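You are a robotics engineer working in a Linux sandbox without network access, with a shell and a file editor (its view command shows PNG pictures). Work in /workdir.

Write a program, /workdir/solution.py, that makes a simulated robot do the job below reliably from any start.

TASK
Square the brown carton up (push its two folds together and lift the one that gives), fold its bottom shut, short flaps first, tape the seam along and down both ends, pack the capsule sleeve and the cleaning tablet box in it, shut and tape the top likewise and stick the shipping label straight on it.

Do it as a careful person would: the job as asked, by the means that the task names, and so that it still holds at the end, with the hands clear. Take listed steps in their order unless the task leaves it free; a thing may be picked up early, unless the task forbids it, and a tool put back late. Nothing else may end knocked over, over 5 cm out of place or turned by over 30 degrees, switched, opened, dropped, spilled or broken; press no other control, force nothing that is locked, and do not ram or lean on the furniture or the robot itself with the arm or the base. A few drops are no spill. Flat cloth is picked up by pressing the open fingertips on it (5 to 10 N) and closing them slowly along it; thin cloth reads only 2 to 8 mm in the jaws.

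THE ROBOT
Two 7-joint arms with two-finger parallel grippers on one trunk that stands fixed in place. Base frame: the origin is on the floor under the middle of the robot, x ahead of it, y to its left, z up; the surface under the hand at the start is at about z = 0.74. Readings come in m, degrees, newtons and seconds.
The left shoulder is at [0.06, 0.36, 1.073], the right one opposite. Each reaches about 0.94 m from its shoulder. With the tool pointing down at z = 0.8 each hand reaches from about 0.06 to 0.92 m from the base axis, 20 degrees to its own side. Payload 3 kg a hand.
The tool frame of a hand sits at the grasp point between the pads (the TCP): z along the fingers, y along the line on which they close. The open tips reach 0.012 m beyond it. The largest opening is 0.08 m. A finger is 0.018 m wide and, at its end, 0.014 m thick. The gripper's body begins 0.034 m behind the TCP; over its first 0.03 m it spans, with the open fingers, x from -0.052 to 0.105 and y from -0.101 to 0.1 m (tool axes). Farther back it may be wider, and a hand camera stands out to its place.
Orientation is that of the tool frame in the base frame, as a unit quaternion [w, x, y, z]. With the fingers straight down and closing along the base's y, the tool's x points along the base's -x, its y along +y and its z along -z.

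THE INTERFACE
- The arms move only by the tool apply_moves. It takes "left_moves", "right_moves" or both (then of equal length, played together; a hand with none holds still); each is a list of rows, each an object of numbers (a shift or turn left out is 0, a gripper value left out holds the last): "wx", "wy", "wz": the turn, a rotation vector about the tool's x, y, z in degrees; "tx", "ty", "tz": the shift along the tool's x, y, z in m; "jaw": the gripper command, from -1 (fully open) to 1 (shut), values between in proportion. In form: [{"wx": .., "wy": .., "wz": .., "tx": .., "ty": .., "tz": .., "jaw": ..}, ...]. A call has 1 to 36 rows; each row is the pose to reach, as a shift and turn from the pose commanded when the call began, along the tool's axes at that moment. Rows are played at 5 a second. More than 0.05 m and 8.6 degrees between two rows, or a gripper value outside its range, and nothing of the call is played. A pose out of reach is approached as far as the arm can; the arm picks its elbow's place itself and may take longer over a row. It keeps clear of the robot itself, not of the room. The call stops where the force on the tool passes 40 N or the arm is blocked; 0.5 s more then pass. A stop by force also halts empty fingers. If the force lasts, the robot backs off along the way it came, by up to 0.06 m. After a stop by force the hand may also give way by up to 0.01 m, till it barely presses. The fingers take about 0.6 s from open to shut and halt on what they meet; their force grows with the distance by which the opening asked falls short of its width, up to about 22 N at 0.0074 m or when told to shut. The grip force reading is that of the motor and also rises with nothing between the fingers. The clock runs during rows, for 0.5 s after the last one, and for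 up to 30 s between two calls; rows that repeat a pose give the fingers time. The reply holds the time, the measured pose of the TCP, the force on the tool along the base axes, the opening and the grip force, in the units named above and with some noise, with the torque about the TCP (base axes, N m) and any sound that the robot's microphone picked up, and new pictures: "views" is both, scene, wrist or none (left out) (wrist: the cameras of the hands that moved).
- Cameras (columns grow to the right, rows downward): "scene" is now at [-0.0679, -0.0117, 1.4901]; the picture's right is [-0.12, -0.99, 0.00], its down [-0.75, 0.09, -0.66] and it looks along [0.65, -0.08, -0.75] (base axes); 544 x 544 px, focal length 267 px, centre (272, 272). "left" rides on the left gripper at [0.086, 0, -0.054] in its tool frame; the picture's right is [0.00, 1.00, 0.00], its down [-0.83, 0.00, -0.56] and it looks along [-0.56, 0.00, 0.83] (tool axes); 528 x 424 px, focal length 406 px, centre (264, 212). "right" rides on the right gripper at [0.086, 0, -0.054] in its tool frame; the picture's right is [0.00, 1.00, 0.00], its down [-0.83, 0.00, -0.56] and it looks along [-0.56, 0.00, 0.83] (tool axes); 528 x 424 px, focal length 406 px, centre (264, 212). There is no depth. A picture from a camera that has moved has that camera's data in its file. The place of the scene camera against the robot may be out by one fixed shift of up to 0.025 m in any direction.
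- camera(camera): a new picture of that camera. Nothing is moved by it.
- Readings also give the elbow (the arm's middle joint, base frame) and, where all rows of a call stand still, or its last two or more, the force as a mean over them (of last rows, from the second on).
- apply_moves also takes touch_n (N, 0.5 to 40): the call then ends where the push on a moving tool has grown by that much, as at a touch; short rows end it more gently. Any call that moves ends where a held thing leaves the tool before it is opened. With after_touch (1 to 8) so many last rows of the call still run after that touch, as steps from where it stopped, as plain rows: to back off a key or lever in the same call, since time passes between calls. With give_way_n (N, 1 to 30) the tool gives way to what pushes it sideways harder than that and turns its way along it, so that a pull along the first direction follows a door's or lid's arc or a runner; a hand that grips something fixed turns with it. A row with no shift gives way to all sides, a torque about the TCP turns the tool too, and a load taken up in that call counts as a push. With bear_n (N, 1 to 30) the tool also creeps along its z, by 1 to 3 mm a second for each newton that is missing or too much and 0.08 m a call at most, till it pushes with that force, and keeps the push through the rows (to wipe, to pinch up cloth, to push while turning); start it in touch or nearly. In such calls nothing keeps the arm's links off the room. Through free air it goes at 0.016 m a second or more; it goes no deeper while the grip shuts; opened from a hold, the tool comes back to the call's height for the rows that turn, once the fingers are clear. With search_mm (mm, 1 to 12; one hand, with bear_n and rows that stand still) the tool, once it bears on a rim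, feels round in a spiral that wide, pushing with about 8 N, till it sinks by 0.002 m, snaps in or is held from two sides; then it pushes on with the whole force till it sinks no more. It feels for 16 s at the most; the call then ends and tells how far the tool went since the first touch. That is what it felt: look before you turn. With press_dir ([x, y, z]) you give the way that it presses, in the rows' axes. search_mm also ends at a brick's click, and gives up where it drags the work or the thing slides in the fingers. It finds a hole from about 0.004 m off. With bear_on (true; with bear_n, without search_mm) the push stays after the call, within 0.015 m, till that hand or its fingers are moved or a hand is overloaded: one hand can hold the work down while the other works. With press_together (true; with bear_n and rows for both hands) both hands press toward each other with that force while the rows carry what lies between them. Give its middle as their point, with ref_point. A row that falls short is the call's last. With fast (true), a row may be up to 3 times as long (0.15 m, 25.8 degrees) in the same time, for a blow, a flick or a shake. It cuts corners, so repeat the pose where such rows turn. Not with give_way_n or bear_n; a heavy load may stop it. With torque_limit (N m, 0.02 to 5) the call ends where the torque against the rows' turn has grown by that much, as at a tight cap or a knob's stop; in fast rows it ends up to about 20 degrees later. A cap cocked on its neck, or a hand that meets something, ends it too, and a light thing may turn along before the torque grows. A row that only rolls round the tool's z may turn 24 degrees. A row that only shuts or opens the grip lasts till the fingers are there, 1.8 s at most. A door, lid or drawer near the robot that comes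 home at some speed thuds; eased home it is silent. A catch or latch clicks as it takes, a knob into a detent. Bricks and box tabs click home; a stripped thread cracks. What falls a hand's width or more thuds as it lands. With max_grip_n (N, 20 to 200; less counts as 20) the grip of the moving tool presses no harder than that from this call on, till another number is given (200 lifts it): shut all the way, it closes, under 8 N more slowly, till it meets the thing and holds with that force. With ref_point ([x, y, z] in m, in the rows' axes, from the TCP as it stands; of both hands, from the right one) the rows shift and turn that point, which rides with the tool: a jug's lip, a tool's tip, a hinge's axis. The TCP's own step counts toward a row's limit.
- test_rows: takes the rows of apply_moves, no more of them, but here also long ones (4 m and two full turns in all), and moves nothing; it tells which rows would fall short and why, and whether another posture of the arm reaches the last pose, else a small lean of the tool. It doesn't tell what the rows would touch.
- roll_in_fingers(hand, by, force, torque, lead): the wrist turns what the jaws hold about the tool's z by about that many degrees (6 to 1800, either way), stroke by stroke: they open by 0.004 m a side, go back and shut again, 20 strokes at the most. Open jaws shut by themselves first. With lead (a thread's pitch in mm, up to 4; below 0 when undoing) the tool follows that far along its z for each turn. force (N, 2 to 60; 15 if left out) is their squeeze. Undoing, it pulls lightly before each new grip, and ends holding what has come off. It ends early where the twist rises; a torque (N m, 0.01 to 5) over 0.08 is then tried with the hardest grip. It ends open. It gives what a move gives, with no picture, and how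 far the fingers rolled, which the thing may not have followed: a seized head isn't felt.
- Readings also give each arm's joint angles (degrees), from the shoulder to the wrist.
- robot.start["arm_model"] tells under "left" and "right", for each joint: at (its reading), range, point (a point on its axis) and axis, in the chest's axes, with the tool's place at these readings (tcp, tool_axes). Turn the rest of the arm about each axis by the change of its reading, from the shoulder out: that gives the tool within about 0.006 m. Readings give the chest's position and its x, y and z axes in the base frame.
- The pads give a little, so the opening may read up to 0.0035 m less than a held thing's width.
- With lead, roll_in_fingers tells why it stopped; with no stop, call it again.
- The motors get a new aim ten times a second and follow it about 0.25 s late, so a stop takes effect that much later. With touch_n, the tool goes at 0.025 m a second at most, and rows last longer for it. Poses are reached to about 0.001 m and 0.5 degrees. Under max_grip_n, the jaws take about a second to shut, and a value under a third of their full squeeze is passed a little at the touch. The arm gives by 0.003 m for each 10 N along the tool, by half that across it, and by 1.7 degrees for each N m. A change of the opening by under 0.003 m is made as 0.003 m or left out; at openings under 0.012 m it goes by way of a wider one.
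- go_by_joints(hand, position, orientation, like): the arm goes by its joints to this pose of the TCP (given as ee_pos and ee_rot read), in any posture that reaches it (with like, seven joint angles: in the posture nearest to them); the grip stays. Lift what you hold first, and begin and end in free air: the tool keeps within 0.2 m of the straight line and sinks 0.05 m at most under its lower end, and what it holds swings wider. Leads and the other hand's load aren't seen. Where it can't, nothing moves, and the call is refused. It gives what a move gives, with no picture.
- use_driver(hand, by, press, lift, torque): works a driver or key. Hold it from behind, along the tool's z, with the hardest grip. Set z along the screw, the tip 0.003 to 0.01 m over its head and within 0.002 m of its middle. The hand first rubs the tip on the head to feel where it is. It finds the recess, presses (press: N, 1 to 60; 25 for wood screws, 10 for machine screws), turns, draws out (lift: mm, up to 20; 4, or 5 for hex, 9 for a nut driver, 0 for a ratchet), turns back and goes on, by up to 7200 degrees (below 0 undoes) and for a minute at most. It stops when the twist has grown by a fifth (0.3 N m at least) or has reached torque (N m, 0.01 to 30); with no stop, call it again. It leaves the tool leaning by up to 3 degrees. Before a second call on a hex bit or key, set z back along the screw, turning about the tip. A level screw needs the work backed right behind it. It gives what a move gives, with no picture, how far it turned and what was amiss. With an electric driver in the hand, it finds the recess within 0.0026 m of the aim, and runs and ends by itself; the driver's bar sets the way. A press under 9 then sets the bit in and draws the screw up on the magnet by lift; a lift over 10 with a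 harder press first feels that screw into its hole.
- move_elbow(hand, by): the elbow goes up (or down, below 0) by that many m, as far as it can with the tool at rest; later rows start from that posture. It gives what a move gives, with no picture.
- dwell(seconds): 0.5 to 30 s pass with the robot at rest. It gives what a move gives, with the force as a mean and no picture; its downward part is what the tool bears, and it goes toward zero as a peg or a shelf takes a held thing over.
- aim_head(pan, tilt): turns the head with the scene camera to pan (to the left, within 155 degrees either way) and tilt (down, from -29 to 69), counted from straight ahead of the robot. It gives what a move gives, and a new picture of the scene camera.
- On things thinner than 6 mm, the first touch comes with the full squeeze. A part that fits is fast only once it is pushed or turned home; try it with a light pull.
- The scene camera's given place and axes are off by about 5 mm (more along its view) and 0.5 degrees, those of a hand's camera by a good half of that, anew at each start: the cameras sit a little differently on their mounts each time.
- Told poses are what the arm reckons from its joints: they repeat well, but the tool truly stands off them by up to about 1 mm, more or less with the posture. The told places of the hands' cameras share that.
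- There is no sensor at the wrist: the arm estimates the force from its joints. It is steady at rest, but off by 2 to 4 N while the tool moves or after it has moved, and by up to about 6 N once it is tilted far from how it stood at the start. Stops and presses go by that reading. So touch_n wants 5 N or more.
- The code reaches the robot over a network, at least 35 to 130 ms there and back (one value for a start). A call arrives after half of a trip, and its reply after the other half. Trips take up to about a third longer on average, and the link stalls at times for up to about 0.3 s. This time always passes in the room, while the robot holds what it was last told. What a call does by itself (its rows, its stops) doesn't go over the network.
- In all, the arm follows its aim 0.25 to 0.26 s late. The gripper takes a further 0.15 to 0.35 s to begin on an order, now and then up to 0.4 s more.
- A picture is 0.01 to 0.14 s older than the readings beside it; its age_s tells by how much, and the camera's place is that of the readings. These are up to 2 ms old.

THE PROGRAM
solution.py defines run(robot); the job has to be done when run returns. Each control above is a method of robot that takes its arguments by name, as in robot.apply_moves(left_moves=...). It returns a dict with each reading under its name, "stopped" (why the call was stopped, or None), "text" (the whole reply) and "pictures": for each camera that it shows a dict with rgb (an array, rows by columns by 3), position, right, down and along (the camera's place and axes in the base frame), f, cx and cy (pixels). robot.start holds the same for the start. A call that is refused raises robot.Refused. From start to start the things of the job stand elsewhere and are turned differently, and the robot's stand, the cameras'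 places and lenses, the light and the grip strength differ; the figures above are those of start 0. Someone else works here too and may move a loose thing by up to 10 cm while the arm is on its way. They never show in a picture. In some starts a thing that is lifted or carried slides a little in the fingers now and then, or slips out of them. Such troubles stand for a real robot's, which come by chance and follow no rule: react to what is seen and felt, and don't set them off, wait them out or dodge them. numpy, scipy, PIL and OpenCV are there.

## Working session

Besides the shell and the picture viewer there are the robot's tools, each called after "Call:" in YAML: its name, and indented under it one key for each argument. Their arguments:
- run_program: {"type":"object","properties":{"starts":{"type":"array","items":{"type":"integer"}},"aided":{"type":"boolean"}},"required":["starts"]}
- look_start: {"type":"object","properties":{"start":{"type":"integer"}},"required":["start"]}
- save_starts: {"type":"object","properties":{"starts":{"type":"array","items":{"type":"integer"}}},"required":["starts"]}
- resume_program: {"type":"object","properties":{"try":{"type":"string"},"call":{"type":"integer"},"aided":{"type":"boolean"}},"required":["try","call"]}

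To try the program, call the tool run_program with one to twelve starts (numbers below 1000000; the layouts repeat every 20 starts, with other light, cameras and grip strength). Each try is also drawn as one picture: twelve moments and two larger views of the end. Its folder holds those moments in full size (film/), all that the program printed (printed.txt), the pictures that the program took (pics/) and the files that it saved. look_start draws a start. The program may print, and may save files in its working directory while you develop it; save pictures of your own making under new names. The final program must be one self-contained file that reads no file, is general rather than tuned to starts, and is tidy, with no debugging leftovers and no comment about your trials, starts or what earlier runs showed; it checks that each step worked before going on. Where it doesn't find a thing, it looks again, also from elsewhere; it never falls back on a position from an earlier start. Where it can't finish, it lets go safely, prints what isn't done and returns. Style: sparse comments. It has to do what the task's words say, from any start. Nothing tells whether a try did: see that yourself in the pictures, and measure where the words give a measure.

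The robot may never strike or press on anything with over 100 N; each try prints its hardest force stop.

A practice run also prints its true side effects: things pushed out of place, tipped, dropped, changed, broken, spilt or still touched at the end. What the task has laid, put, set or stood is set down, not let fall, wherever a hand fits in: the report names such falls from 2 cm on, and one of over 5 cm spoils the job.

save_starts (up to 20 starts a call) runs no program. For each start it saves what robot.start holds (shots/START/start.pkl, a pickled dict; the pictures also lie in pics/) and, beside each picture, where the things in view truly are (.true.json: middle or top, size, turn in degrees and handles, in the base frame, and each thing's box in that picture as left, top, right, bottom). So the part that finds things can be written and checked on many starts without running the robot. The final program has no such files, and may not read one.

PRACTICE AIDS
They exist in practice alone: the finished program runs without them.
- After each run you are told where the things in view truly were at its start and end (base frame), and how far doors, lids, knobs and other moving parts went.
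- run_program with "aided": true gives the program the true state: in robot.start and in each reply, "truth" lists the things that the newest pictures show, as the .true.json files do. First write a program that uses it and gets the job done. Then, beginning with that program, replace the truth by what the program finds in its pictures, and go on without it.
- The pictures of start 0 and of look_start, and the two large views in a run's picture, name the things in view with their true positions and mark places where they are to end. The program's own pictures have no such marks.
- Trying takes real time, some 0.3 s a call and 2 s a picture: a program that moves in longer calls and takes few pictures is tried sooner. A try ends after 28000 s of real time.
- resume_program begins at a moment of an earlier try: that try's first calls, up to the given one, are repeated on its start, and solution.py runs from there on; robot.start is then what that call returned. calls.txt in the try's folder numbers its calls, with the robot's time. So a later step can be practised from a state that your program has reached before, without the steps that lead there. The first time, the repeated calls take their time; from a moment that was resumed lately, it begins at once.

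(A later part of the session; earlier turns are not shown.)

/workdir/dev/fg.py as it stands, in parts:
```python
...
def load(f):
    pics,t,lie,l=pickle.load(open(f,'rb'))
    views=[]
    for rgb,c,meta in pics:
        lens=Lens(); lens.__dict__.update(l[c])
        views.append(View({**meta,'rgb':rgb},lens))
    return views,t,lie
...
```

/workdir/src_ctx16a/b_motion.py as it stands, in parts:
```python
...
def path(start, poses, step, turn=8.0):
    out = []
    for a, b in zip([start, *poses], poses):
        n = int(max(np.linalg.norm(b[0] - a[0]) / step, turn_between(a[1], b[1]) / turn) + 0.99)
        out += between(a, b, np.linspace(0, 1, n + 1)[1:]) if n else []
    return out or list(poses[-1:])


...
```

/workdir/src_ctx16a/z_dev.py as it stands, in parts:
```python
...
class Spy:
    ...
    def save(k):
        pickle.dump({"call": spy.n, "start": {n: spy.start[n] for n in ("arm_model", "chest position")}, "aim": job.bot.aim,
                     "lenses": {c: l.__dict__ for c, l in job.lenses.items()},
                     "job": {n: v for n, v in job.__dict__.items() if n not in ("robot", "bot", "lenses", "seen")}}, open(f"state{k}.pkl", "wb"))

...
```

Call:
run_program:
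  starts: [3000,3001,3002,3003,3004,3005,3006,3007,3008,3009]

```text
start 3000: the program ran to its end; ended at 1184 s after 454 calls; force stops 0; side effects: cleaning tablet box was let fall 3 cm into its place; picture: runs/137_start3000/film.png
truly, at the start (base frame, m): capsule sleeve middle [0.685, -0.079, 0.76], turned 74.0 degrees; brown carton inside top [0.386, -0.099, 0.813], turned -95.0 degrees; cleaning tablet box middle [0.661, -0.278, 0.757], turned -146.0 degrees; shipping label middle [0.53, 0.156, 0.815], turned -104.0 degrees; label feeder middle [0.555, 0.15, 0.777], turned -104.0 degrees; long dark post middle [0.615, 0.355, 0.832], turned -90.0 degrees; long dark post middle [0.615, 0.405, 0.832], turned -90.0 degrees; brown carton back wall middle [0.418, -0.242, 0.751], turned to 178.0 degrees (shut 90.0, open 0.0); brown carton back top flap middle [0.504, -0.249, 0.751], turned to 0.0 degrees (shut 90.0, open 0.0); brown carton back bottom flap middle [0.332, -0.235, 0.751], turned to 0.0 degrees (shut 90.0, open 0.0); brass thumb nut middle [0.535, 0.36, 0.75], turned -90.0 degrees; red tape gun middle [0.567, -0.469, 0.769], turned -1.0 degrees; short pale post middle [0.615, 0.455, 0.818], turned -90.0 degrees; brown carton left top flap middle [0.515, -0.08, 0.748], turned to 0.0 degrees (shut 90.0, open 0.0); post rack middle [0.615, 0.43, 0.758], turned -90.0 degrees; brown carton front top flap middle [0.516, -0.11, 0.742], turned to 0.0 degrees (shut 90.0, open 0.0)
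truly, at the end (base frame, m): brown carton middle [0.506, -0.154, 0.792], turned -88.0 degrees; shipping label middle [0.461, -0.152, 0.845], turned 3.0 degrees; long dark post middle [0.615, 0.355, 0.832], turned -90.0 degrees; brown carton right top flap middle [0.436, -0.223, 0.839], turned to 89.7 degrees (shut 90.0, open 0.0); long dark post middle [0.615, 0.405, 0.832], turned -90.0 degrees; pale shelf middle [0.42, 0.47, 0.745], turned -90.0 degrees; brown carton right wall middle [0.437, -0.258, 0.792], turned to 89.7 degrees (shut 90.0, open 0.0); brass thumb nut middle [0.535, 0.36, 0.75], turned -90.0 degrees; brass thumb nut middle [0.535, 0.415, 0.75], turned -90.0 degrees; short pale post middle [0.615, 0.455, 0.818], turned -90.0 degrees; red tape gun middle [0.57, -0.471, 0.769], turned -1.0 degrees; brown carton back top flap middle [0.398, -0.158, 0.843], turned to 90.0 degrees (shut 90.0, open 0.0); short pale post middle [0.615, 0.505, 0.818], turned -90.0 degrees; folded orange t-shirt middle [0.522, -0.685, 0.791], turned -90.0 degrees; brown carton front top flap middle [0.47, -0.155, 0.843], turned to 90.0 degrees (shut 90.0, open 0.0); post rack middle [0.615, 0.43, 0.758], turned -90.0 degrees
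truly, parts that move: brown carton back wall turns from 90 (shut) to 0 (open) degrees: 178 at the start, 48.1 to 178 on the way, 90.3 at the end; brown carton back top flap turns from 90 (shut) to 0 (open) degrees: 0 at the start, -111.6 to 90 on the way, 90 at the end; brown carton back bottom flap turns from 90 (shut) to 0 (open) degrees: 0 at the start, 0 to 90.4 on the way, 90 at the end; brown carton left top flap turns from 90 (shut) to 0 (open) degrees: 0 at the start, 0 to 135.6 on the way, 89.7 at the end; brown carton front top flap turns from 90 (shut) to 0 (open) degrees: 0 at the start, -110.4 to 90 on the way, 90 at the end; brown carton left wall turns from 90 (shut) to 0 (open) degrees: 2 at the start, 2 to 131.9 on the way, 89.7 at the end; brown carton left bottom flap turns from 90 (shut) to 0 (open) degrees: 0 at the start, 0 to 148.7 on the way, 89.7 at the end; brown carton front bottom flap turns from 90 (shut) to 0 (open) degrees: 0 at the start, 0 to 90.4 on the way, 90 at the end
Trouble in the step 'tape the top': the arm was stopped: stopped in row 10 (right hand): the held thing left the tool; the commanded pose is now the measured one
The job is done.

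start 3001: the program ran to its end; ended at 983 s after 388 calls; force stops 0; side effects: cleaning tablet box was let fall 3 cm into its place; picture: runs/137_start3001/film.png
truly, at the start (base frame, m): capsule sleeve middle [0.601, 0.11, 0.76], turned -64.0 degrees; brown carton inside top [0.351, 0.055, 0.813], turned -68.0 degrees; cleaning tablet box middle [0.61, -0.183, 0.757], turned -57.0 degrees; shipping label middle [0.474, 0.31, 0.815], turned -96.0 degrees; long dark post middle [0.565, 0.455, 0.832], turned -90.0 degrees; label feeder middle [0.5, 0.307, 0.777], turned -96.0 degrees; long dark post middle [0.565, 0.505, 0.832], turned -90.0 degrees; brass thumb nut middle [0.485, 0.46, 0.75], turned -90.0 degrees; short pale post middle [0.565, 0.555, 0.818], turned -90.0 degrees; brown carton back wall middle [0.445, -0.058, 0.751], turned to 178.0 degrees (shut 90.0, open 0.0); brass thumb nut middle [0.485, 0.515, 0.75], turned -90.0 degrees; brown carton back top flap middle [0.525, -0.025, 0.751], turned to 0.0 degrees (shut 90.0, open 0.0); post rack middle [0.565, 0.53, 0.758], turned -90.0 degrees; brown carton back bottom flap middle [0.365, -0.09, 0.751], turned to 0.0 degrees (shut 90.0, open 0.0); short pale post middle [0.565, 0.605, 0.818], turned -90.0 degrees; brown carton left top flap middle [0.457, 0.131, 0.748], turned to 0.0 degrees (shut 90.0, open 0.0)
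truly, at the end (base frame, m): brown carton middle [0.49, -0.062, 0.792], turned -89.0 degrees; shipping label middle [0.443, -0.066, 0.845], turned 2.0 degrees; folded orange t-shirt middle [0.472, -0.585, 0.791], turned -90.0 degrees; long dark post middle [0.565, 0.455, 0.832], turned -90.0 degrees; label feeder middle [0.499, 0.308, 0.777], turned -96.0 degrees; red tape gun middle [0.423, -0.339, 0.769], turned 3.0 degrees; long dark post middle [0.565, 0.505, 0.832], turned -90.0 degrees; folded orange t-shirt middle [0.472, -0.59, 0.771], turned -89.0 degrees; brass thumb nut middle [0.485, 0.46, 0.75], turned -90.0 degrees; folded orange t-shirt middle [0.471, -0.583, 0.75], turned -91.0 degrees; brass thumb nut middle [0.485, 0.515, 0.75], turned -90.0 degrees; short pale post middle [0.565, 0.555, 0.818], turned -90.0 degrees; pale shelf middle [0.37, 0.57, 0.745], turned -90.0 degrees; post rack middle [0.565, 0.53, 0.758], turned -90.0 degrees; short pale post middle [0.565, 0.605, 0.818], turned -90.0 degrees; brown carton right top flap middle [0.42, -0.129, 0.839], turned to 90.0 degrees (shut 90.0, open 0.0)
truly, parts that move: brown carton back wall turns from 90 (shut) to 0 (open) degrees: 178 at the start, 47.5 to 178 on the way, 90.2 at the end; brown carton back top flap turns from 90 (shut) to 0 (open) degrees: 0 at the start, -111.9 to 90.4 on the way, 90.3 at the end; brown carton back bottom flap turns from 90 (shut) to 0 (open) degrees: 0 at the start, 0 to 90.4 on the way, 90 at the end; brown carton left top flap turns from 90 (shut) to 0 (open) degrees: 0 at the start, 0 to 135.8 on the way, 90 at the end; brown carton front top flap turns from 90 (shut) to 0 (open) degrees: 0 at the start, -111.3 to 90.3 on the way, 90.3 at the end;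 brown carton left wall turns from 90 (shut) to 0 (open) degrees: 2 at the start, 2 to 132.5 on the way, 89.8 at the end; brown carton left bottom flap turns from 90 (shut) to 0 (open) degrees: 0 at the start, 0 to 145.6 on the way, 89.7 at the end; brown carton right bottom flap turns from 90 (shut) to 0 (open) degrees: -0 at the start, -0 to 94.2 on the way, 89.8 at the end
The job is done.

start 3002: the program ran to its end; ended at 972 s after 380 calls; force stops 0; side effects: capsule sleeve was let fall 2 cm into its place; cleaning tablet box was let fall 3 cm into its place; picture: runs/137_start3002/film.png
truly, at the start (base frame, m): brown carton middle [0.399, -0.198, 0.742], turned -83.0 degrees; capsule sleeve middle [0.585, -0.047, 0.76], turned -64.0 degrees; brown carton inside top [0.355, -0.203, 0.813], turned -83.0 degrees; cleaning tablet box middle [0.607, -0.299, 0.757], turned 63.0 degrees; shipping label middle [0.427, 0.176, 0.815], turned -120.0 degrees; label feeder middle [0.449, 0.163, 0.777], turned -120.0 degrees; long dark post middle [0.565, 0.305, 0.832], turned -90.0 degrees; brown carton back wall middle [0.416, -0.336, 0.751], turned to 178.0 degrees (shut 90.0, open 0.0); brown carton back top flap middle [0.501, -0.326, 0.751], turned to 0.0 degrees (shut 90.0, open 0.0); red tape gun middle [0.455, -0.5, 0.769], turned -1.0 degrees; long dark post middle [0.565, 0.355, 0.832], turned -90.0 degrees; brown carton back bottom flap middle [0.33, -0.347, 0.751], turned to 0.0 degrees (shut 90.0, open 0.0); brass thumb nut middle [0.485, 0.31, 0.75], turned -90.0 degrees; brown carton left top flap middle [0.477, -0.158, 0.748], turned to 0.0 degrees (shut 90.0, open 0.0); brown carton left wall middle [0.395, -0.168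, 0.748], turned to 2.0 degrees (shut 90.0, open 0.0); brown carton front top flap middle [0.485, -0.187, 0.742], turned to 0.0 degrees (shut 90.0, open 0.0)
truly, at the end (base frame, m): brown carton middle [0.535, -0.167, 0.792], turned -87.0 degrees; shipping label middle [0.489, -0.165, 0.845], turned 3.0 degrees; long dark post middle [0.565, 0.355, 0.832], turned -90.0 degrees; long dark post middle [0.565, 0.305, 0.832], turned -90.0 degrees; red tape gun middle [0.459, -0.501, 0.769], turned 0.0 degrees; short pale post middle [0.565, 0.405, 0.818], turned -90.0 degrees; pale shelf middle [0.37, 0.42, 0.745], turned -90.0 degrees; brown carton right top flap middle [0.466, -0.237, 0.839], turned to 90.0 degrees (shut 90.0, open 0.0); short pale post middle [0.565, 0.455, 0.818], turned -90.0 degrees; brass thumb nut middle [0.485, 0.365, 0.75], turned -90.0 degrees; brass thumb nut middle [0.485, 0.31, 0.75], turned -90.0 degrees; brown carton right wall middle [0.468, -0.272, 0.792], turned to 89.8 degrees (shut 90.0, open 0.0); label feeder middle [0.449, 0.163, 0.777], turned -120.0 degrees; post rack middle [0.565, 0.38, 0.758], turned -90.0 degrees; small carafe middle [0.395, 0.565, 0.774], turned -90.0 degrees; brown carton back top flap middle [0.427, -0.172, 0.843], turned to 90.3 degrees (shut 90.0, open 0.0)
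truly, parts that move: brown carton back wall turns from 90 (shut) to 0 (open) degrees: 178 at the start, 47.8 to 178 on the way, 90.2 at the end; brown carton back top flap turns from 90 (shut) to 0 (open) degrees: 0 at the start, -111.1 to 90.3 on the way, 90.3 at the end; brown carton back bottom flap turns from 90 (shut) to 0 (open) degrees: 0 at the start, 0 to 90.4 on the way, 90 at the end; brown carton left top flap turns from 90 (shut) to 0 (open) degrees: 0 at the start, 0 to 135.7 on the way, 90 at the end; brown carton left wall turns from 90 (shut) to 0 (open) degrees: 2 at the start, 2 to 132.2 on the way, 89.8 at the end; brown carton front top flap turns from 90 (shut) to 0 (open) degrees: 0 at the start, -110.7 to 90.3 on the way, 90.3 at the end; brown carton front bottom flap turns from 90 (shut) to 0 (open) degrees: 0 at the start, 0 to 90.4 on the way, 90 at the end; brown carton left bottom flap turns from 90 (shut) to 0 (open) degrees: 0 at the start, 0 to 147.2 on the way, 89.7 at the end
The job is done.

start 3003: the program ran to its end; ended at 965 s after 384 calls; force stops 0; side effects: capsule sleeve was let fall 2 cm into its place; picture: runs/137_start3003/film.png
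truly, at the start (base frame, m): brown carton middle [0.47, 0.075, 0.742], turned -117.0 degrees; capsule sleeve middle [0.656, 0.066, 0.76], turned 103.0 degrees; brown carton inside top [0.43, 0.095, 0.813], turned -117.0 degrees; cleaning tablet box middle [0.574, -0.223, 0.757], turned -79.0 degrees; shipping label middle [0.632, 0.253, 0.815], turned -71.0 degrees; brown carton back top flap middle [0.484, -0.089, 0.751], turned to 0.0 degrees (shut 90.0, open 0.0); label feeder middle [0.657, 0.261, 0.777], turned -71.0 degrees; long dark post middle [0.615, 0.455, 0.832], turned -90.0 degrees; brown carton back wall middle [0.407, -0.05, 0.751], turned to 178.0 degrees (shut 90.0, open 0.0); brown carton left wall middle [0.483, 0.102, 0.748], turned to 2.0 degrees (shut 90.0, open 0.0); brown carton left bottom flap middle [0.41, 0.139, 0.748], turned to 0.0 degrees (shut 90.0, open 0.0); brown carton left top flap middle [0.557, 0.065, 0.748], turned to 0.0 degrees (shut 90.0, open 0.0); brown carton front top flap middle [0.547, 0.036, 0.742], turned to 0.0 degrees (shut 90.0, open 0.0); red tape gun middle [0.521, -0.382, 0.769], turned -4.0 degrees; brown carton front bottom flap middle [0.392, 0.114, 0.742], turned to 0.0 degrees (shut 90.0, open 0.0); long dark post middle [0.615, 0.505, 0.832], turned -90.0 degrees
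truly, at the end (base frame, m): brown carton middle [0.496, -0.077, 0.792], turned -94.0 degrees; shipping label middle [0.451, -0.08, 0.845], turned -3.0 degrees; folded orange t-shirt middle [0.522, -0.585, 0.791], turned -90.0 degrees; long dark post middle [0.615, 0.455, 0.832], turned -92.0 degrees; folded orange t-shirt middle [0.522, -0.59, 0.771], turned -89.0 degrees; red tape gun middle [0.525, -0.38, 0.769], turned -4.0 degrees; long dark post middle [0.615, 0.505, 0.832], turned -90.0 degrees; brass thumb nut middle [0.535, 0.46, 0.75], turned -90.0 degrees; folded orange t-shirt middle [0.521, -0.583, 0.75], turned -91.0 degrees; brass thumb nut middle [0.535, 0.515, 0.75], turned -90.0 degrees; pale shelf middle [0.42, 0.57, 0.745], turned -90.0 degrees; brown carton right top flap middle [0.42, -0.138, 0.839], turned to 90.0 degrees (shut 90.0, open 0.0); brown carton right wall middle [0.417, -0.174, 0.792], turned to 89.8 degrees (shut 90.0, open 0.0); short pale post middle [0.615, 0.555, 0.818], turned -90.0 degrees; label feeder middle [0.657, 0.261, 0.777], turned -71.0 degrees; post rack middle [0.615, 0.53, 0.758], turned -90.0 degrees
truly, parts that move: brown carton back top flap turns from 90 (shut) to 0 (open) degrees: 0 at the start, -112.2 to 90.3 on the way, 90.2 at the end; brown carton back wall turns from 90 (shut) to 0 (open) degrees: 178 at the start, 48 to 178 on the way, 90.2 at the end; brown carton left wall turns from 90 (shut) to 0 (open) degrees: 2 at the start, 2 to 132 on the way, 89.8 at the end; brown carton left bottom flap turns from 90 (shut) to 0 (open) degrees: 0 at the start, 0 to 146.2 on the way, 89.7 at the end; brown carton left top flap turns from 90 (shut) to 0 (open) degrees: 0 at the start, 0 to 134.7 on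 the way, 90 at the end; brown carton front top flap turns from 90 (shut) to 0 (open) degrees: 0 at the start, -111.4 to 90.3 on the way, 90.3 at the end; brown carton front bottom flap turns from 90 (shut) to 0 (open) degrees: 0 at the start, 0 to 90.4 on the way, 90 at the end; brown carton back bottom flap turns from 90 (shut) to 0 (open) degrees: 0 at the start, 0 to 90.4 on the way, 90 at the end
The job is done.

start 3004: the program ran to its end; ended at 1128 s after 454 calls; force stops 0; side effects: capsule sleeve was let fall 2 cm into its place; picture: runs/137_start3004/film.png
truly, at the start (base frame, m): capsule sleeve middle [0.433, 0.242, 0.76], turned 18.0 degrees; brown carton inside top [0.365, -0.022, 0.813], turned -75.0 degrees; cleaning tablet box middle [0.658, -0.224, 0.757], turned -37.0 degrees; shipping label middle [0.601, 0.171, 0.815], turned -115.0 degrees; long dark post middle [0.615, 0.455, 0.832], turned -90.0 degrees; label feeder middle [0.624, 0.16, 0.777], turned -115.0 degrees; brown carton back wall middle [0.445, -0.145, 0.751], turned to 178.0 degrees (shut 90.0, open 0.0); brown carton back top flap middle [0.528, -0.122, 0.751], turned to 0.0 degrees (shut 90.0, open 0.0); long dark post middle [0.615, 0.505, 0.832], turned -90.0 degrees; brown carton back bottom flap middle [0.361, -0.168, 0.751], turned to 0.0 degrees (shut 90.0, open 0.0); red tape gun middle [0.567, -0.374, 0.769], turned -3.0 degrees; short pale post middle [0.615, 0.555, 0.818], turned -90.0 degrees; brown carton front top flap middle [0.491, 0.013, 0.742], turned to 0.0 degrees (shut 90.0, open 0.0); post rack middle [0.615, 0.53, 0.758], turned -90.0 degrees; brown carton front bottom flap middle [0.325, -0.033, 0.742], turned to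 0.0 degrees (shut 90.0, open 0.0); brown carton left wall middle [0.4, 0.019, 0.748], turned to 2.0 degrees (shut 90.0, open 0.0)
truly, at the end (base frame, m): brown carton middle [0.487, -0.093, 0.792], turned -89.0 degrees; shipping label middle [0.443, -0.091, 0.845], turned 3.0 degrees; folded orange t-shirt middle [0.522, -0.585, 0.791], turned -90.0 degrees; long dark post middle [0.615, 0.455, 0.832], turned -90.0 degrees; folded orange t-shirt middle [0.522, -0.59, 0.771], turned -89.0 degrees; long dark post middle [0.615, 0.505, 0.832], turned -90.0 degrees; folded orange t-shirt middle [0.521, -0.583, 0.75], turned -91.0 degrees; brown carton right top flap middle [0.417, -0.161, 0.839], turned to 90.0 degrees (shut 90.0, open 0.0); red tape gun middle [0.574, -0.375, 0.769], turned -3.0 degrees; brown carton right wall middle [0.418, -0.197, 0.792], turned to 89.8 degrees (shut 90.0, open 0.0); pale shelf middle [0.42, 0.57, 0.745], turned -90.0 degrees; short pale post middle [0.615, 0.555, 0.818], turned -90.0 degrees; post rack middle [0.615, 0.53, 0.758], turned -90.0 degrees; short pale post middle [0.615, 0.605, 0.818], turned -90.0 degrees; brown carton back top flap middle [0.379, -0.096, 0.843], turned to 90.2 degrees (shut 90.0, open 0.0); label feeder middle [0.624, 0.16, 0.777], turned -115.0 degrees
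truly, parts that move: brown carton back wall turns from 90 (shut) to 0 (open) degrees: 178 at the start, 47.5 to 178 on the way, 90.2 at the end; brown carton back top flap turns from 90 (shut) to 0 (open) degrees: 0 at the start, -111.2 to 90.3 on the way, 90.2 at the end; brown carton back bottom flap turns from 90 (shut) to 0 (open) degrees: 0 at the start, 0 to 90.4 on the way, 90 at the end; brown carton front top flap turns from 90 (shut) to 0 (open) degrees: 0 at the start, -111.5 to 90.3 on the way, 90.3 at the end; brown carton front bottom flap turns from 90 (shut) to 0 (open) degrees: 0 at the start, 0 to 90.4 on the way, 90 at the end; brown carton left wall turns from 90 (shut) to 0 (open) degrees: 2 at the start, 2 to 132.5 on the way, 89.8 at the end; brown carton left top flap turns from 90 (shut) to 0 (open) degrees: 0 at the start, 0 to 135.8 on the way, 90 at the end; brown carton left bottom flap turns from 90 (shut) to 0 (open) degrees: 0 at the start, 0 to 146.6 on the way, 89.7 at the end
Trouble in the step 'tape the top': the arm was stopped: stopped in row 5 (right hand): the held thing left the tool; the commanded pose is now the measured one
The job is done.

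start 3005: the program ran to its end; ended at 937 s after 368 calls; force stops 0; side effects: capsule sleeve was let fall 2 cm into its place; picture: runs/137_start3005/film.png
truly, at the start (base frame, m): capsule sleeve middle [0.49, 0.011, 0.76], turned -178.0 degrees; brown carton inside top [0.38, -0.151, 0.813], turned -84.0 degrees; cleaning tablet box middle [0.643, -0.125, 0.757], turned -69.0 degrees; shipping label middle [0.685, 0.177, 0.815], turned -102.0 degrees; label feeder middle [0.711, 0.171, 0.777], turned -102.0 degrees; long dark post middle [0.615, 0.355, 0.832], turned -90.0 degrees; brown carton back top flap middle [0.524, -0.277, 0.751], turned to 0.0 degrees (shut 90.0, open 0.0); red tape gun middle [0.494, -0.471, 0.769], turned 2.0 degrees; brown carton back wall middle [0.438, -0.286, 0.751], turned to 178.0 degrees (shut 90.0, open 0.0); long dark post middle [0.615, 0.405, 0.832], turned -90.0 degrees; leaflet middle [0.831, -0.186, 0.873], turned -82.0 degrees; brass thumb nut middle [0.535, 0.36, 0.75], turned -90.0 degrees; brown carton front top flap middle [0.51, -0.138, 0.742], turned to 0.0 degrees (shut 90.0, open 0.0); brown carton left top flap middle [0.503, -0.108, 0.748], turned to 0.0 degrees (shut 90.0, open 0.0); brown carton back bottom flap middle [0.352, -0.294, 0.751], turned to 0.0 degrees (shut 90.0, open 0.0); short pale post middle [0.615, 0.455, 0.818], turned -90.0 degrees
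truly, at the end (base frame, m): brown carton middle [0.508, -0.088, 0.792], turned -90.0 degrees; shipping label middle [0.465, -0.088, 0.845], turned 1.0 degrees; red tape gun middle [0.498, -0.47, 0.769], turned 4.0 degrees; long dark post middle [0.615, 0.355, 0.832], turned -90.0 degrees; long dark post middle [0.615, 0.405, 0.832], turned -90.0 degrees; pale shelf middle [0.42, 0.47, 0.745], turned -90.0 degrees; brass thumb nut middle [0.535, 0.36, 0.75], turned -90.0 degrees; brass thumb nut middle [0.535, 0.415, 0.75], turned -90.0 degrees; short pale post middle [0.615, 0.455, 0.818], turned -90.0 degrees; short pale post middle [0.615, 0.505, 0.818], turned -90.0 degrees; folded orange t-shirt middle [0.522, -0.685, 0.791], turned -90.0 degrees; brown carton right top flap middle [0.435, -0.154, 0.839], turned to 90.0 degrees (shut 90.0, open 0.0); brown carton right wall middle [0.435, -0.19, 0.792], turned to 89.8 degrees (shut 90.0, open 0.0); post rack middle [0.615, 0.43, 0.758], turned -90.0 degrees; folded orange t-shirt middle [0.522, -0.69, 0.771], turned -89.0 degrees; small carafe middle [0.445, 0.615, 0.774], turned -90.0 degrees
truly, parts that move: brown carton back top flap turns from 90 (shut) to 0 (open) degrees: 0 at the start, -112.7 to 90.3 on the way, 90.3 at the end; brown carton back wall turns from 90 (shut) to 0 (open) degrees: 178 at the start, 47.3 to 178 on the way, 90.2 at the end; brown carton front top flap turns from 90 (shut) to 0 (open) degrees: 0 at the start, -111.9 to 90.3 on the way, 90.3 at the end; brown carton left top flap turns from 90 (shut) to 0 (open) degrees: 0 at the start, 0 to 135.7 on the way, 90 at the end; brown carton back bottom flap turns from 90 (shut) to 0 (open) degrees: 0 at the start, 0 to 90.4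 on the way, 90 at the end; brown carton front bottom flap turns from 90 (shut) to 0 (open) degrees: 0 at the start, 0 to 90.4 on the way, 90 at the end; brown carton left bottom flap turns from 90 (shut) to 0 (open) degrees: 0 at the start, 0 to 149.5 on the way, 89.7 at the end; brown carton left wall turns from 90 (shut) to 0 (open) degrees: 2 at the start, 2 to 132.7 on the way, 89.8 at the end
The job is done.

start 3006: the program ran to its end; ended at 942 s after 360 calls; force stops 0; side effects: none; picture: runs/137_start3006/film.png
truly, at the start (base frame, m): capsule sleeve middle [0.608, -0.056, 0.76], turned 70.0 degrees; brown carton inside top [0.355, -0.084, 0.813], turned -105.0 degrees; cleaning tablet box middle [0.575, -0.263, 0.757], turned -141.0 degrees; shipping label middle [0.416, 0.271, 0.815], turned -129.0 degrees; long dark post middle [0.565, 0.405, 0.832], turned -90.0 degrees; brown carton back top flap middle [0.444, -0.254, 0.751], turned to 0.0 degrees (shut 90.0, open 0.0); long dark post middle [0.565, 0.455, 0.832], turned -90.0 degrees; brown carton back wall middle [0.361, -0.231, 0.751], turned to 178.0 degrees (shut 90.0, open 0.0); label feeder middle [0.437, 0.255, 0.777], turned -129.0 degrees; brown carton front top flap middle [0.481, -0.119, 0.742], turned to 0.0 degrees (shut 90.0, open 0.0); brown carton left top flap middle [0.485, -0.089, 0.748], turned to 0.0 degrees (shut 90.0, open 0.0); brown carton back bottom flap middle [0.277, -0.208, 0.751], turned to 0.0 degrees (shut 90.0, open 0.0); leaflet middle [0.81, -0.038, 0.873], turned -94.0 degrees; brown carton left wall middle [0.406, -0.067, 0.748], turned to 2.0 degrees (shut 90.0, open 0.0); red tape gun middle [0.584, -0.427, 0.769], turned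 0.0 degrees; short pale post middle [0.565, 0.505, 0.818], turned -90.0 degrees
truly, at the end (base frame, m): brown carton middle [0.506, -0.126, 0.792], turned -89.0 degrees; shipping label middle [0.464, -0.122, 0.845], turned 2.0 degrees; long dark post middle [0.565, 0.405, 0.832], turned -90.0 degrees; label feeder middle [0.437, 0.255, 0.777], turned -129.0 degrees; long dark post middle [0.565, 0.455, 0.832], turned -90.0 degrees; brass thumb nut middle [0.485, 0.41, 0.75], turned -90.0 degrees; folded orange t-shirt middle [0.472, -0.635, 0.791], turned -90.0 degrees; short pale post middle [0.565, 0.505, 0.818], turned -90.0 degrees; brass thumb nut middle [0.485, 0.465, 0.75], turned -90.0 degrees; brown carton right top flap middle [0.435, -0.193, 0.839], turned to 90.0 degrees (shut 90.0, open 0.0); folded orange t-shirt middle [0.472, -0.64, 0.771], turned -89.0 degrees; pale shelf middle [0.37, 0.52, 0.745], turned -90.0 degrees; brown carton right wall middle [0.436, -0.229, 0.792], turned to 89.8 degrees (shut 90.0, open 0.0); folded orange t-shirt middle [0.471, -0.633, 0.75], turned -91.0 degrees; short pale post middle [0.565, 0.555, 0.818], turned -90.0 degrees; red tape gun middle [0.587, -0.426, 0.769], turned 0.0 degrees
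truly, parts that move: brown carton back top flap turns from 90 (shut) to 0 (open) degrees: 0 at the start, -112.3 to 90.3 on the way, 90.3 at the end; brown carton back wall turns from 90 (shut) to 0 (open) degrees: 178 at the start, 47.7 to 178 on the way, 90.2 at the end; brown carton front top flap turns from 90 (shut) to 0 (open) degrees: 0 at the start, -111.4 to 90.3 on the way, 90.3 at the end; brown carton left top flap turns from 90 (shut) to 0 (open) degrees: 0 at the start, 0 to 134.5 on the way, 90 at the end; brown carton back bottom flap turns from 90 (shut) to 0 (open) degrees: 0 at the start, 0 to 90.4 on the way, 90 at the end; brown carton left wall turns from 90 (shut) to 0 (open) degrees: 2 at the start, 2 to 132.3 on the way, 89.8 at the end; brown carton right wall turns from 90 (shut) to 0 (open) degrees: 2 at the start, 2 to 89.8 on the way, 89.8 at the end; brown carton left bottom flap turns from 90 (shut) to 0 (open) degrees: 0 at the start, 0 to 150.6 on the way, 89.7 at the end
The job is done.

start 3007: the program ran to its end; ended at 985 s after 402 calls; force stops 0; side effects: capsule sleeve was let fall 2 cm into its place; cleaning tablet box was let fall 3 cm into its place; picture: runs/137_start3007/film.png
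truly, at the start (base frame, m): capsule sleeve middle [0.584, 0.012, 0.76], turned -70.0 degrees; brown carton inside top [0.341, -0.098, 0.813], turned -79.0 degrees; cleaning tablet box middle [0.628, -0.201, 0.757], turned -69.0 degrees; shipping label middle [0.424, 0.202, 0.815], turned -102.0 degrees; brown carton back top flap middle [0.497, -0.21, 0.751], turned to 0.0 degrees (shut 90.0, open 0.0); leaflet middle [0.806, -0.017, 0.873], turned -97.0 degrees; red tape gun middle [0.443, -0.42, 0.769], turned 5.0 degrees; label feeder middle [0.449, 0.197, 0.777], turned -102.0 degrees; brown carton back wall middle [0.412, -0.227, 0.751], turned to 178.0 degrees (shut 90.0, open 0.0); long dark post middle [0.565, 0.405, 0.832], turned -90.0 degrees; brown carton left top flap middle [0.46, -0.044, 0.748], turned to 0.0 degrees (shut 90.0, open 0.0); brown carton back bottom flap middle [0.327, -0.243, 0.751], turned to 0.0 degrees (shut 90.0, open 0.0); long dark post middle [0.565, 0.455, 0.832], turned -90.0 degrees; brown carton left wall middle [0.379, -0.06, 0.748], turned to 2.0 degrees (shut 90.0, open 0.0)
truly, at the end (base frame, m): brown carton middle [0.493, -0.126, 0.792], turned -95.0 degrees; shipping label middle [0.451, -0.119, 0.845], turned -5.0 degrees; long dark post middle [0.565, 0.405, 0.832], turned -90.0 degrees; long dark post middle [0.565, 0.455, 0.832], turned -90.0 degrees; red tape gun middle [0.448, -0.417, 0.769], turned 5.0 degrees; folded orange t-shirt middle [0.472, -0.635, 0.791], turned -90.0 degrees; label feeder middle [0.449, 0.197, 0.777], turned -102.0 degrees; short pale post middle [0.565, 0.505, 0.818], turned -90.0 degrees; folded orange t-shirt middle [0.472, -0.64, 0.771], turned -89.0 degrees; pale shelf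 middle [0.37, 0.52, 0.745], turned -90.0 degrees; brown carton right top flap middle [0.416, -0.186, 0.839], turned to 90.0 degrees (shut 90.0, open 0.0); brown carton right wall middle [0.413, -0.222, 0.792], turned to 89.8 degrees (shut 90.0, open 0.0); folded orange t-shirt middle [0.471, -0.633, 0.75], turned -91.0 degrees; short pale post middle [0.565, 0.555, 0.818], turned -90.0 degrees; post rack middle [0.565, 0.48, 0.758], turned -90.0 degrees; brown carton back top flap middle [0.386, -0.117, 0.843], turned to 90.2 degrees (shut 90.0, open 0.0)
truly, parts that move: brown carton back top flap turns from 90 (shut) to 0 (open) degrees: 0 at the start, -112.2 to 90.2 on the way, 90.2 at the end; brown carton back wall turns from 90 (shut) to 0 (open) degrees: 178 at the start, 48 to 178 on the way, 90.2 at the end; brown carton left top flap turns from 90 (shut) to 0 (open) degrees: 0 at the start, 0 to 136 on the way, 90 at the end; brown carton back bottom flap turns from 90 (shut) to 0 (open) degrees: 0 at the start, -0.2 to 90.4 on the way, 90 at the end; brown carton left wall turns from 90 (shut) to 0 (open) degrees: 2 at the start, 2 to 132 on the way, 89.8 at the end; brown carton right bottom flap turns from 90 (shut) to 0 (open) degrees: -0 at the start, -0 to 97.5 on the way, 89.7 at the end; brown carton right wall turns from 90 (shut) to 0 (open) degrees: 2 at the start, 2 to 89.9 on the way, 89.8 at the end; brown carton right top flap turns from 90 (shut) to 0 (open) degrees: -0 at the start, -0 to 136 on the way, 90 at the end
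Trouble in the step 'tape the top': the left arm fell short
The job is done.

start 3008: the program ran to its end; ended at 974 s after 393 calls; force stops 0; side effects: capsule sleeve was let fall 2 cm into its place; cleaning tablet box was let fall 2 cm into its place; picture: runs/137_start3008/film.png
truly, at the start (base frame, m): capsule sleeve middle [0.59, 0.075, 0.76], turned 122.0 degrees; brown carton inside top [0.362, 0.036, 0.813], turned -99.0 degrees; cleaning tablet box middle [0.684, -0.082, 0.757], turned 78.0 degrees; shipping label middle [0.585, 0.302, 0.815], turned -95.0 degrees; long dark post middle [0.615, 0.505, 0.832], turned -90.0 degrees; label feeder middle [0.611, 0.3, 0.777], turned -95.0 degrees; long dark post middle [0.615, 0.555, 0.832], turned -90.0 degrees; brass thumb nut middle [0.535, 0.51, 0.75], turned -90.0 degrees; brown carton back top flap middle [0.47, -0.122, 0.751], turned to 0.0 degrees (shut 90.0, open 0.0); short pale post middle [0.615, 0.605, 0.818], turned -90.0 degrees; red tape gun middle [0.546, -0.328, 0.769], turned 4.0 degrees; brass thumb nut middle [0.535, 0.565, 0.75], turned -90.0 degrees; brown carton left top flap middle [0.492, 0.046, 0.748], turned to 0.0 degrees (shut 90.0, open 0.0); post rack middle [0.615, 0.58, 0.758], turned -90.0 degrees; brown carton back wall middle [0.385, -0.109, 0.751], turned to 178.0 degrees (shut 90.0, open 0.0); leaflet middle [0.866, 0.085, 0.873], turned -97.0 degrees
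truly, at the end (base frame, m): brown carton middle [0.488, -0.039, 0.792], turned -90.0 degrees; shipping label middle [0.443, -0.04, 0.845], turned 1.0 degrees; folded orange t-shirt middle [0.522, -0.536, 0.791], turned -90.0 degrees; folded orange t-shirt middle [0.522, -0.54, 0.771], turned -89.0 degrees; folded orange t-shirt middle [0.521, -0.534, 0.75], turned -91.0 degrees; long dark post middle [0.615, 0.505, 0.832], turned -90.0 degrees; label feeder middle [0.611, 0.3, 0.777], turned -95.0 degrees; red tape gun middle [0.55, -0.331, 0.769], turned 4.0 degrees; brass thumb nut middle [0.535, 0.51, 0.75], turned -90.0 degrees; long dark post middle [0.615, 0.555, 0.832], turned -90.0 degrees; brown carton left top flap middle [0.416, 0.027, 0.839], turned to 90.0 degrees (shut 90.0, open 0.0); brown carton left wall middle [0.416, 0.062, 0.792], turned to 89.8 degrees (shut 90.0, open 0.0); brass thumb nut middle [0.535, 0.565, 0.75], turned -90.0 degrees; pale shelf middle [0.42, 0.62, 0.745], turned -90.0 degrees; brown carton right wall middle [0.417, -0.141, 0.792], turned to 89.9 degrees (shut 90.0, open 0.0); brown carton right top flap middle [0.417, -0.106, 0.839], turned to 90.0 degrees (shut 90.0, open 0.0)
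truly, parts that move: brown carton back top flap turns from 90 (shut) to 0 (open) degrees: 0 at the start, -111.6 to 90.3 on the way, 90.3 at the end; brown carton left top flap turns from 90 (shut) to 0 (open) degrees: 0 at the start, 0 to 134.7 on the way, 90 at the end; brown carton back wall turns from 90 (shut) to 0 (open) degrees: 178 at the start, 48.3 to 178 on the way, 90.1 at the end; brown carton left bottom flap turns from 90 (shut) to 0 (open) degrees: 0 at the start, 0 to 151.2 on the way, 89.7 at the end; brown carton left wall turns from 90 (shut) to 0 (open) degrees: 2 at the start, 2 to 131.7 on the way, 89.8 at the end; brown carton front bottom flap turns from 90 (shut) to 0 (open) degrees: 0 at the start, 0 to 90.4 on the way, 90 at the end; brown carton right top flap turns from 90 (shut) to 0 (open) degrees: -0 at the start, -0 to 90 on the way, 90 at the end; brown carton front top flap turns from 90 (shut) to 0 (open) degrees: 0 at the start, -111.6 to 90.3 on the way, 90.3 at the end
The job is done.

start 3009: the program ran to its end; ended at 974 s after 386 calls; force stops 0; side effects: cleaning tablet box was let fall 2 cm into its place; picture: runs/137_start3009/film.png
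truly, at the start (base frame, m): capsule sleeve middle [0.553, -0.036, 0.76], turned -96.0 degrees; brown carton inside top [0.35, -0.05, 0.813], turned -90.0 degrees; cleaning tablet box middle [0.594, -0.161, 0.757], turned -174.0 degrees; shipping label middle [0.545, 0.21, 0.815], turned -90.0 degrees; label feeder middle [0.571, 0.21, 0.777], turned -90.0 degrees; long dark post middle [0.565, 0.405, 0.832], turned -90.0 degrees; red tape gun middle [0.459, -0.426, 0.769], turned 10.0 degrees; brown carton back top flap middle [0.481, -0.19, 0.751], turned to 0.0 degrees (shut 90.0, open 0.0); long dark post middle [0.565, 0.455, 0.832], turned -90.0 degrees; brown carton back wall middle [0.395, -0.19, 0.751], turned to 178.0 degrees (shut 90.0, open 0.0); brown carton back bottom flap middle [0.309, -0.19, 0.751], turned to 0.0 degrees (shut 90.0, open 0.0); short pale post middle [0.565, 0.505, 0.818], turned -90.0 degrees; brown carton front top flap middle [0.481, -0.05, 0.742], turned to 0.0 degrees (shut 90.0, open 0.0); leaflet middle [0.769, -0.12, 0.873], turned -90.0 degrees; post rack middle [0.565, 0.48, 0.758], turned -90.0 degrees; brown carton left top flap middle [0.477, -0.02, 0.748], turned to 0.0 degrees (shut 90.0, open 0.0)
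truly, at the end (base frame, m): brown carton middle [0.513, -0.09, 0.792], turned -84.0 degrees; shipping label middle [0.467, -0.092, 0.845], turned 7.0 degrees; long dark post middle [0.565, 0.405, 0.832], turned -90.0 degrees; long dark post middle [0.565, 0.455, 0.832], turned -90.0 degrees; red tape gun middle [0.463, -0.427, 0.769], turned 10.0 degrees; folded orange t-shirt middle [0.472, -0.635, 0.791], turned -90.0 degrees; short pale post middle [0.565, 0.505, 0.818], turned -90.0 degrees; folded orange t-shirt middle [0.472, -0.64, 0.771], turned -89.0 degrees; pale shelf middle [0.37, 0.52, 0.745], turned -90.0 degrees; folded orange t-shirt middle [0.471, -0.634, 0.75], turned -91.0 degrees; short pale post middle [0.565, 0.555, 0.818], turned -90.0 degrees; label feeder middle [0.571, 0.21, 0.777], turned -90.0 degrees; brown carton right top flap middle [0.448, -0.164, 0.839], turned to 90.0 degrees (shut 90.0, open 0.0); post rack middle [0.565, 0.48, 0.758], turned -90.0 degrees; brown carton right wall middle [0.452, -0.199, 0.792], turned to 89.8 degrees (shut 90.0, open 0.0); brown carton back top flap middle [0.405, -0.102, 0.843], turned to 90.3 degrees (shut 90.0, open 0.0)
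truly, parts that move: brown carton back top flap turns from 90 (shut) to 0 (open) degrees: 0 at the start, -111.7 to 90.4 on the way, 90.3 at the end; brown carton back wall turns from 90 (shut) to 0 (open) degrees: 178 at the start, 47.6 to 178 on the way, 90.2 at the end; brown carton back bottom flap turns from 90 (shut) to 0 (open) degrees: 0 at the start, 0 to 90.4 on the way, 90 at the end; brown carton front top flap turns from 90 (shut) to 0 (open) degrees: 0 at the start, -112 to 90.3 on the way, 90.3 at the end; brown carton left top flap turns from 90 (shut) to 0 (open) degrees: 0 at the start, 0 to 135.3 on the way, 90 at the end; brown carton right wall turns from 90 (shut) to 0 (open) degrees: 2 at the start, 2 to 89.9 on the way, 89.8 at the end; brown carton left wall turns from 90 (shut) to 0 (open) degrees: 2 at the start, 2 to 132.4 on the way, 89.8 at the end; brown carton front bottom flap turns from 90 (shut) to 0 (open) degrees: 0 at the start, 0 to 90.4 on the way, 90 at the end
The job is done.
```

```bash
cd /workdir && ls runs/137_start3000 runs/137_start3000/film && ls runs/137_start3000/pics | head -20 && cat runs/137_start3000/pics/$(ls runs/137_start3000/pics | grep json | sed -n 10p) && cat dev/mont.py && ls dev
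```

```text
runs/137_start3000:
calls.txt
film
film.png
pics
printed.txt
solution.py

runs/137_start3000/film:
00_0s.png
01_46s.png
02_72s.png
03_108s.png
04_170s.png
05_268s.png
06_358s.png
07_499s.png
08_697s.png
09_928s.png
10_1031s.png
11_1184s.png
000_left.json
000_left.png
000_right.json
000_right.png
000_scene.json
000_scene.png
005_left.json
005_left.png
006_right.json
006_right.png
008_left.json
008_left.png
009_right.json
009_right.png
013_right.json
013_right.png
016_right.json
016_right.png
029_right.json
029_right.png
{"position": [0.5822, -0.1289, 1.0552], "right": [-0.042, 0.9908, 0.1291], "down": [0.9402, -0.0045, 0.3406], "along": [0.3381, 0.1357, -0.9313], "f": 405.7, "cx": 264.0, "cy": 212.0, "age_s": 0.033}import sys
from PIL import Image, ImageDraw
out=sys.argv[1]; cols=int(sys.argv[2]); scale=float(sys.argv[3]); fs=sys.argv[4:]
ims=[]
for f in fs:
    rotate=f.endswith(':r')
    f=f[:-2] if rotate else f
    im=Image.open(f).convert('RGB')
    if rotate: im=im.rotate(180)
    im=im.resize((int(im.width*scale),int(im.height*scale)),Image.LANCZOS)
    ImageDraw.Draw(im).text((3,3),f.split('/')[-1],fill=(255,255,0))
    ims.append(im)
W=max(i.width for i in ims);H=max(i.height for i in ims)
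m=Image.new('RGB',(W*cols,H*((len(ims)+cols-1)//cols)))
for j,im in enumerate(ims): m.paste(im,((j%cols)*W,(j//cols)*H))
m.save(out)
arm.py
body.py
c1.py
c2.py
cases.pkl
cases.py
cl.py
cl2.py
crop.py
dbg0.py
dbg1.py
drop.py
e1.py
e2.py
fe.py
fg.py
fit1.py
fit2.py
fit3.py
g1.py
g2.py
h.py
k.py
k10.py
k11.py
k12.py
k13.py
k14.py
k15.py
k7.py
k8.py
k9.py
kin.py
kin2.py
kin3.py
kin4.py
kin5.py
kin6.py
kin7.py
kin8.py
kin9.py
lg.sh
lib0.py
lib1.py
lib2.py
lib3.py
m1.py
m2.py
m3.py
m4.py
m5.py
m6.py
map.py
mksurv.py
mont.py
off.py
ops.py
p1.py
p2.py
p3.py
p4.py
p5.py
p6.py
p7.py
s1.py
s2.py
slip_head.py
sq_test.py
surv.pkl
t1.py
tools.py
v1.py
v2.py
v3.py
v4.py
```

```bash
cd /workdir && cat > dev/ends.py <<'E'
"""python dev/ends.py OUT run_dirs... : per try, the tape's end views, the packed carton and the label"""
import sys, glob, json, os
import numpy as np
from PIL import Image, ImageDraw
rows=[]
for d in sys.argv[2:]:
    pics=[]
    for f in sorted(glob.glob(d+'/pics/*.json')):
        if 'true' in f or 'scene' in f: continue
        pics.append((f[:-5]+'.png', json.load(open(f))))
    ends=[i for i in range(len(pics)-1) if 'left' in pics[i][0] and 'right' in pics[i+1][0]
          and pics[i][1]['along'][1]<-0.7 and pics[i+1][1]['along'][1]>0.7
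          and int(os.path.basename(pics[i+1][0])[:3])-int(os.path.basename(pics[i][0])[:3])==1]
    chosen=[]
    for i in ends: chosen+=[pics[i][0],pics[i+1][0]]
    rows.append((d,chosen,pics[-1][0]))
W,H=211,170
cols=max(len(r[1]) for r in rows)+1
m=Image.new('RGB',(W*cols+100,H*len(rows)))
for y,(d,ch,last) in enumerate(rows):
    for x,f in enumerate(ch):
        im=Image.open(f).convert('RGB').rotate(180).resize((W,H),Image.LANCZOS)
        ImageDraw.Draw(im).text((3,3),d.split('start')[-1]+' '+os.path.basename(f),fill=(255,255,0)); m.paste(im,(x*W,y*H))
    im=Image.open(last).convert('RGB').crop((0,60,528,364)).resize((W+100,H),Image.LANCZOS); m.paste(im,((cols-1)*W,y*H))
m.save(sys.argv[1])
E
python dev/ends.py /tmp/e1.png runs/137_start300[0-4] && python dev/ends.py /tmp/e2.png runs/137_start300[5-9]
```

```text
(no output)
```

View /tmp/e1.png

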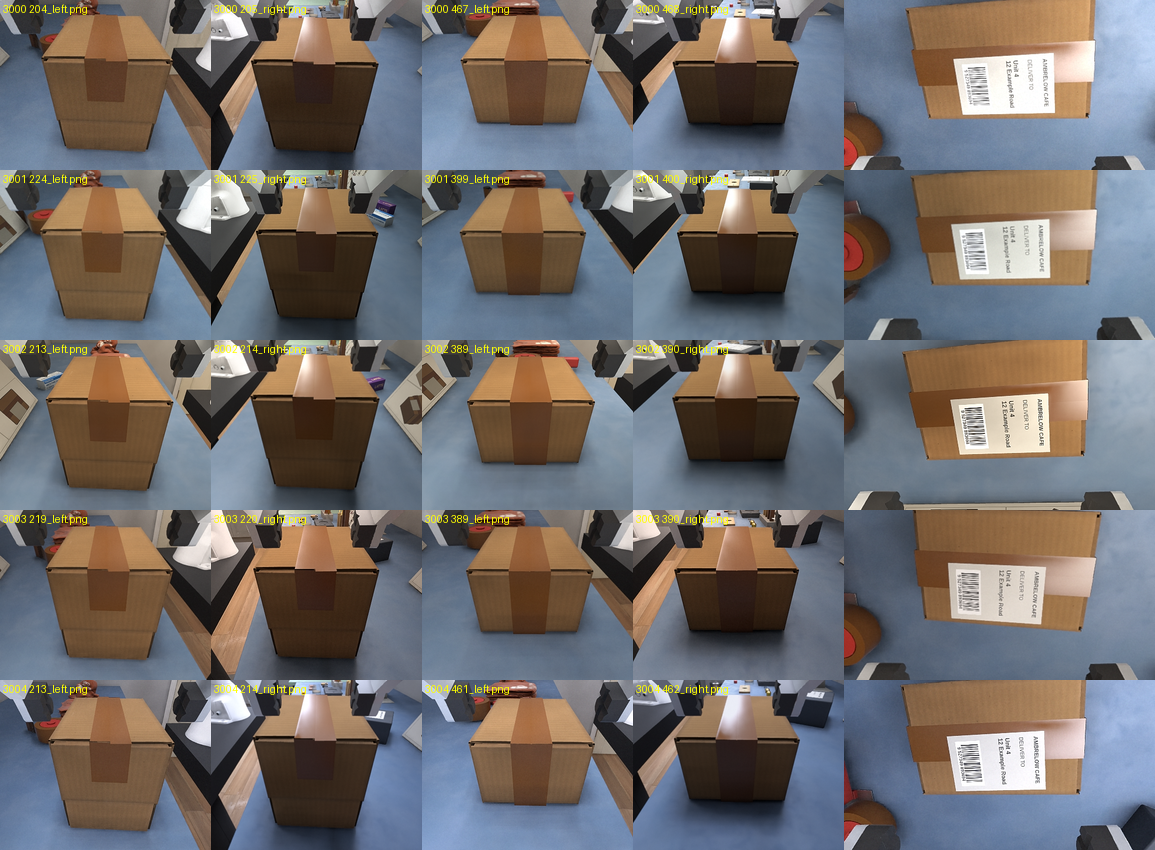

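View /tmp/e2.png

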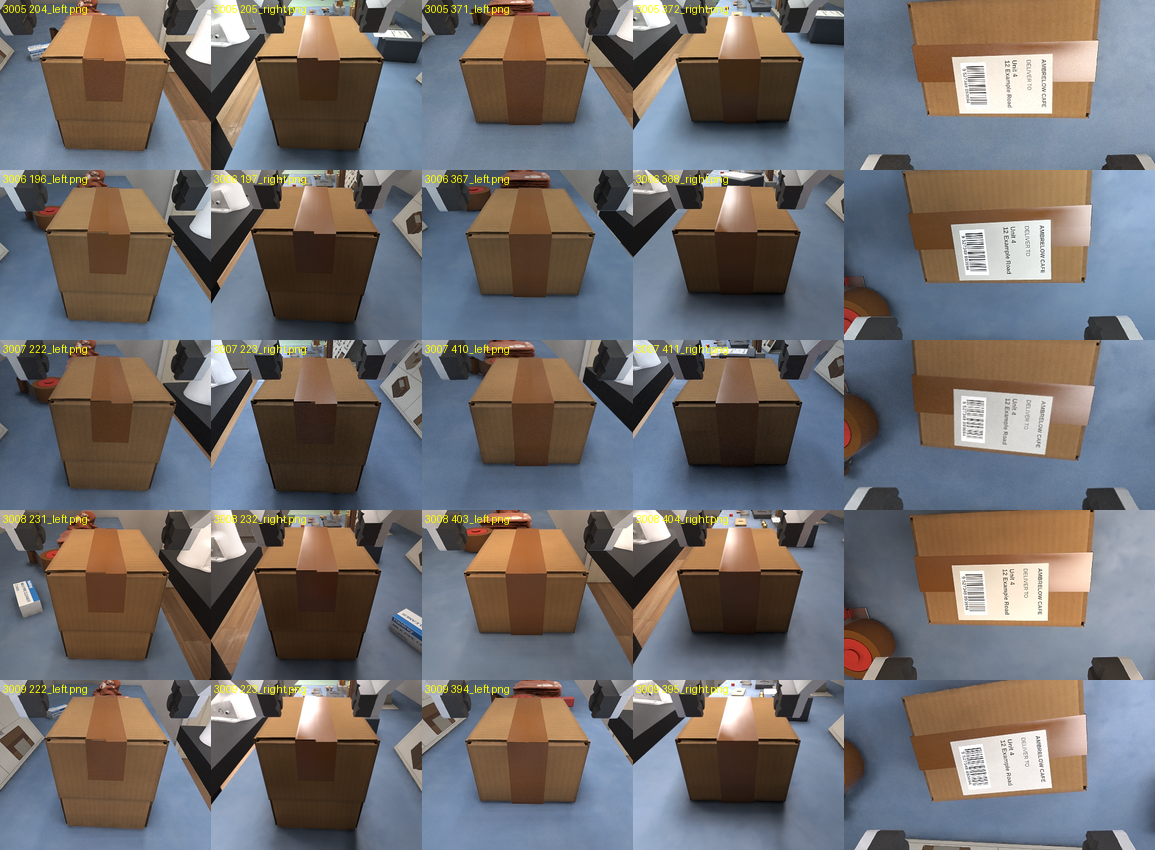

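```bash
cd /workdir && cat > dev/packed.py <<'E'
"""python dev/packed.py OUT run_dirs... : the last look into the open carton"""
import sys, glob, json, os
import numpy as np
from PIL import Image, ImageDraw
ims=[]
for d in sys.argv[2:]:
    best=None
    for f in sorted(glob.glob(d+'/pics/*.json'))[::-1]:
        if 'true' in f or 'scene' in f: continue
        j=json.load(open(f))
        if j['along'][2]>-0.9 or j['position'][2]<1.1: continue
        a=np.asarray(Image.open(f[:-5]+'.png').convert('RGB')).astype(float)[60:360,100:430]+4
        purple=((a[...,0]/a[...,1]>1.25)&(a[...,2]/a[...,1]>1.5)).mean()
        if purple>0.06: best=f[:-5]+'.png'; break
    im=Image.open(best).convert('RGB').resize((264,212),Image.LANCZOS) if best else Image.new('RGB',(264,212))
    ImageDraw.Draw(im).text((3,3),d.split('start')[-1]+' '+os.path.basename(best or '-'),fill=(255,255,0)); ims.append(im)
m=Image.new('RGB',(264*5,212*((len(ims)+4)//5)))
for i,im in enumerate(ims): m.paste(im,(i%5*264,i//5*212))
m.save(sys.argv[1])
E
python dev/packed.py /tmp/p.png runs/137_start300?
```

```text
(no output)
```

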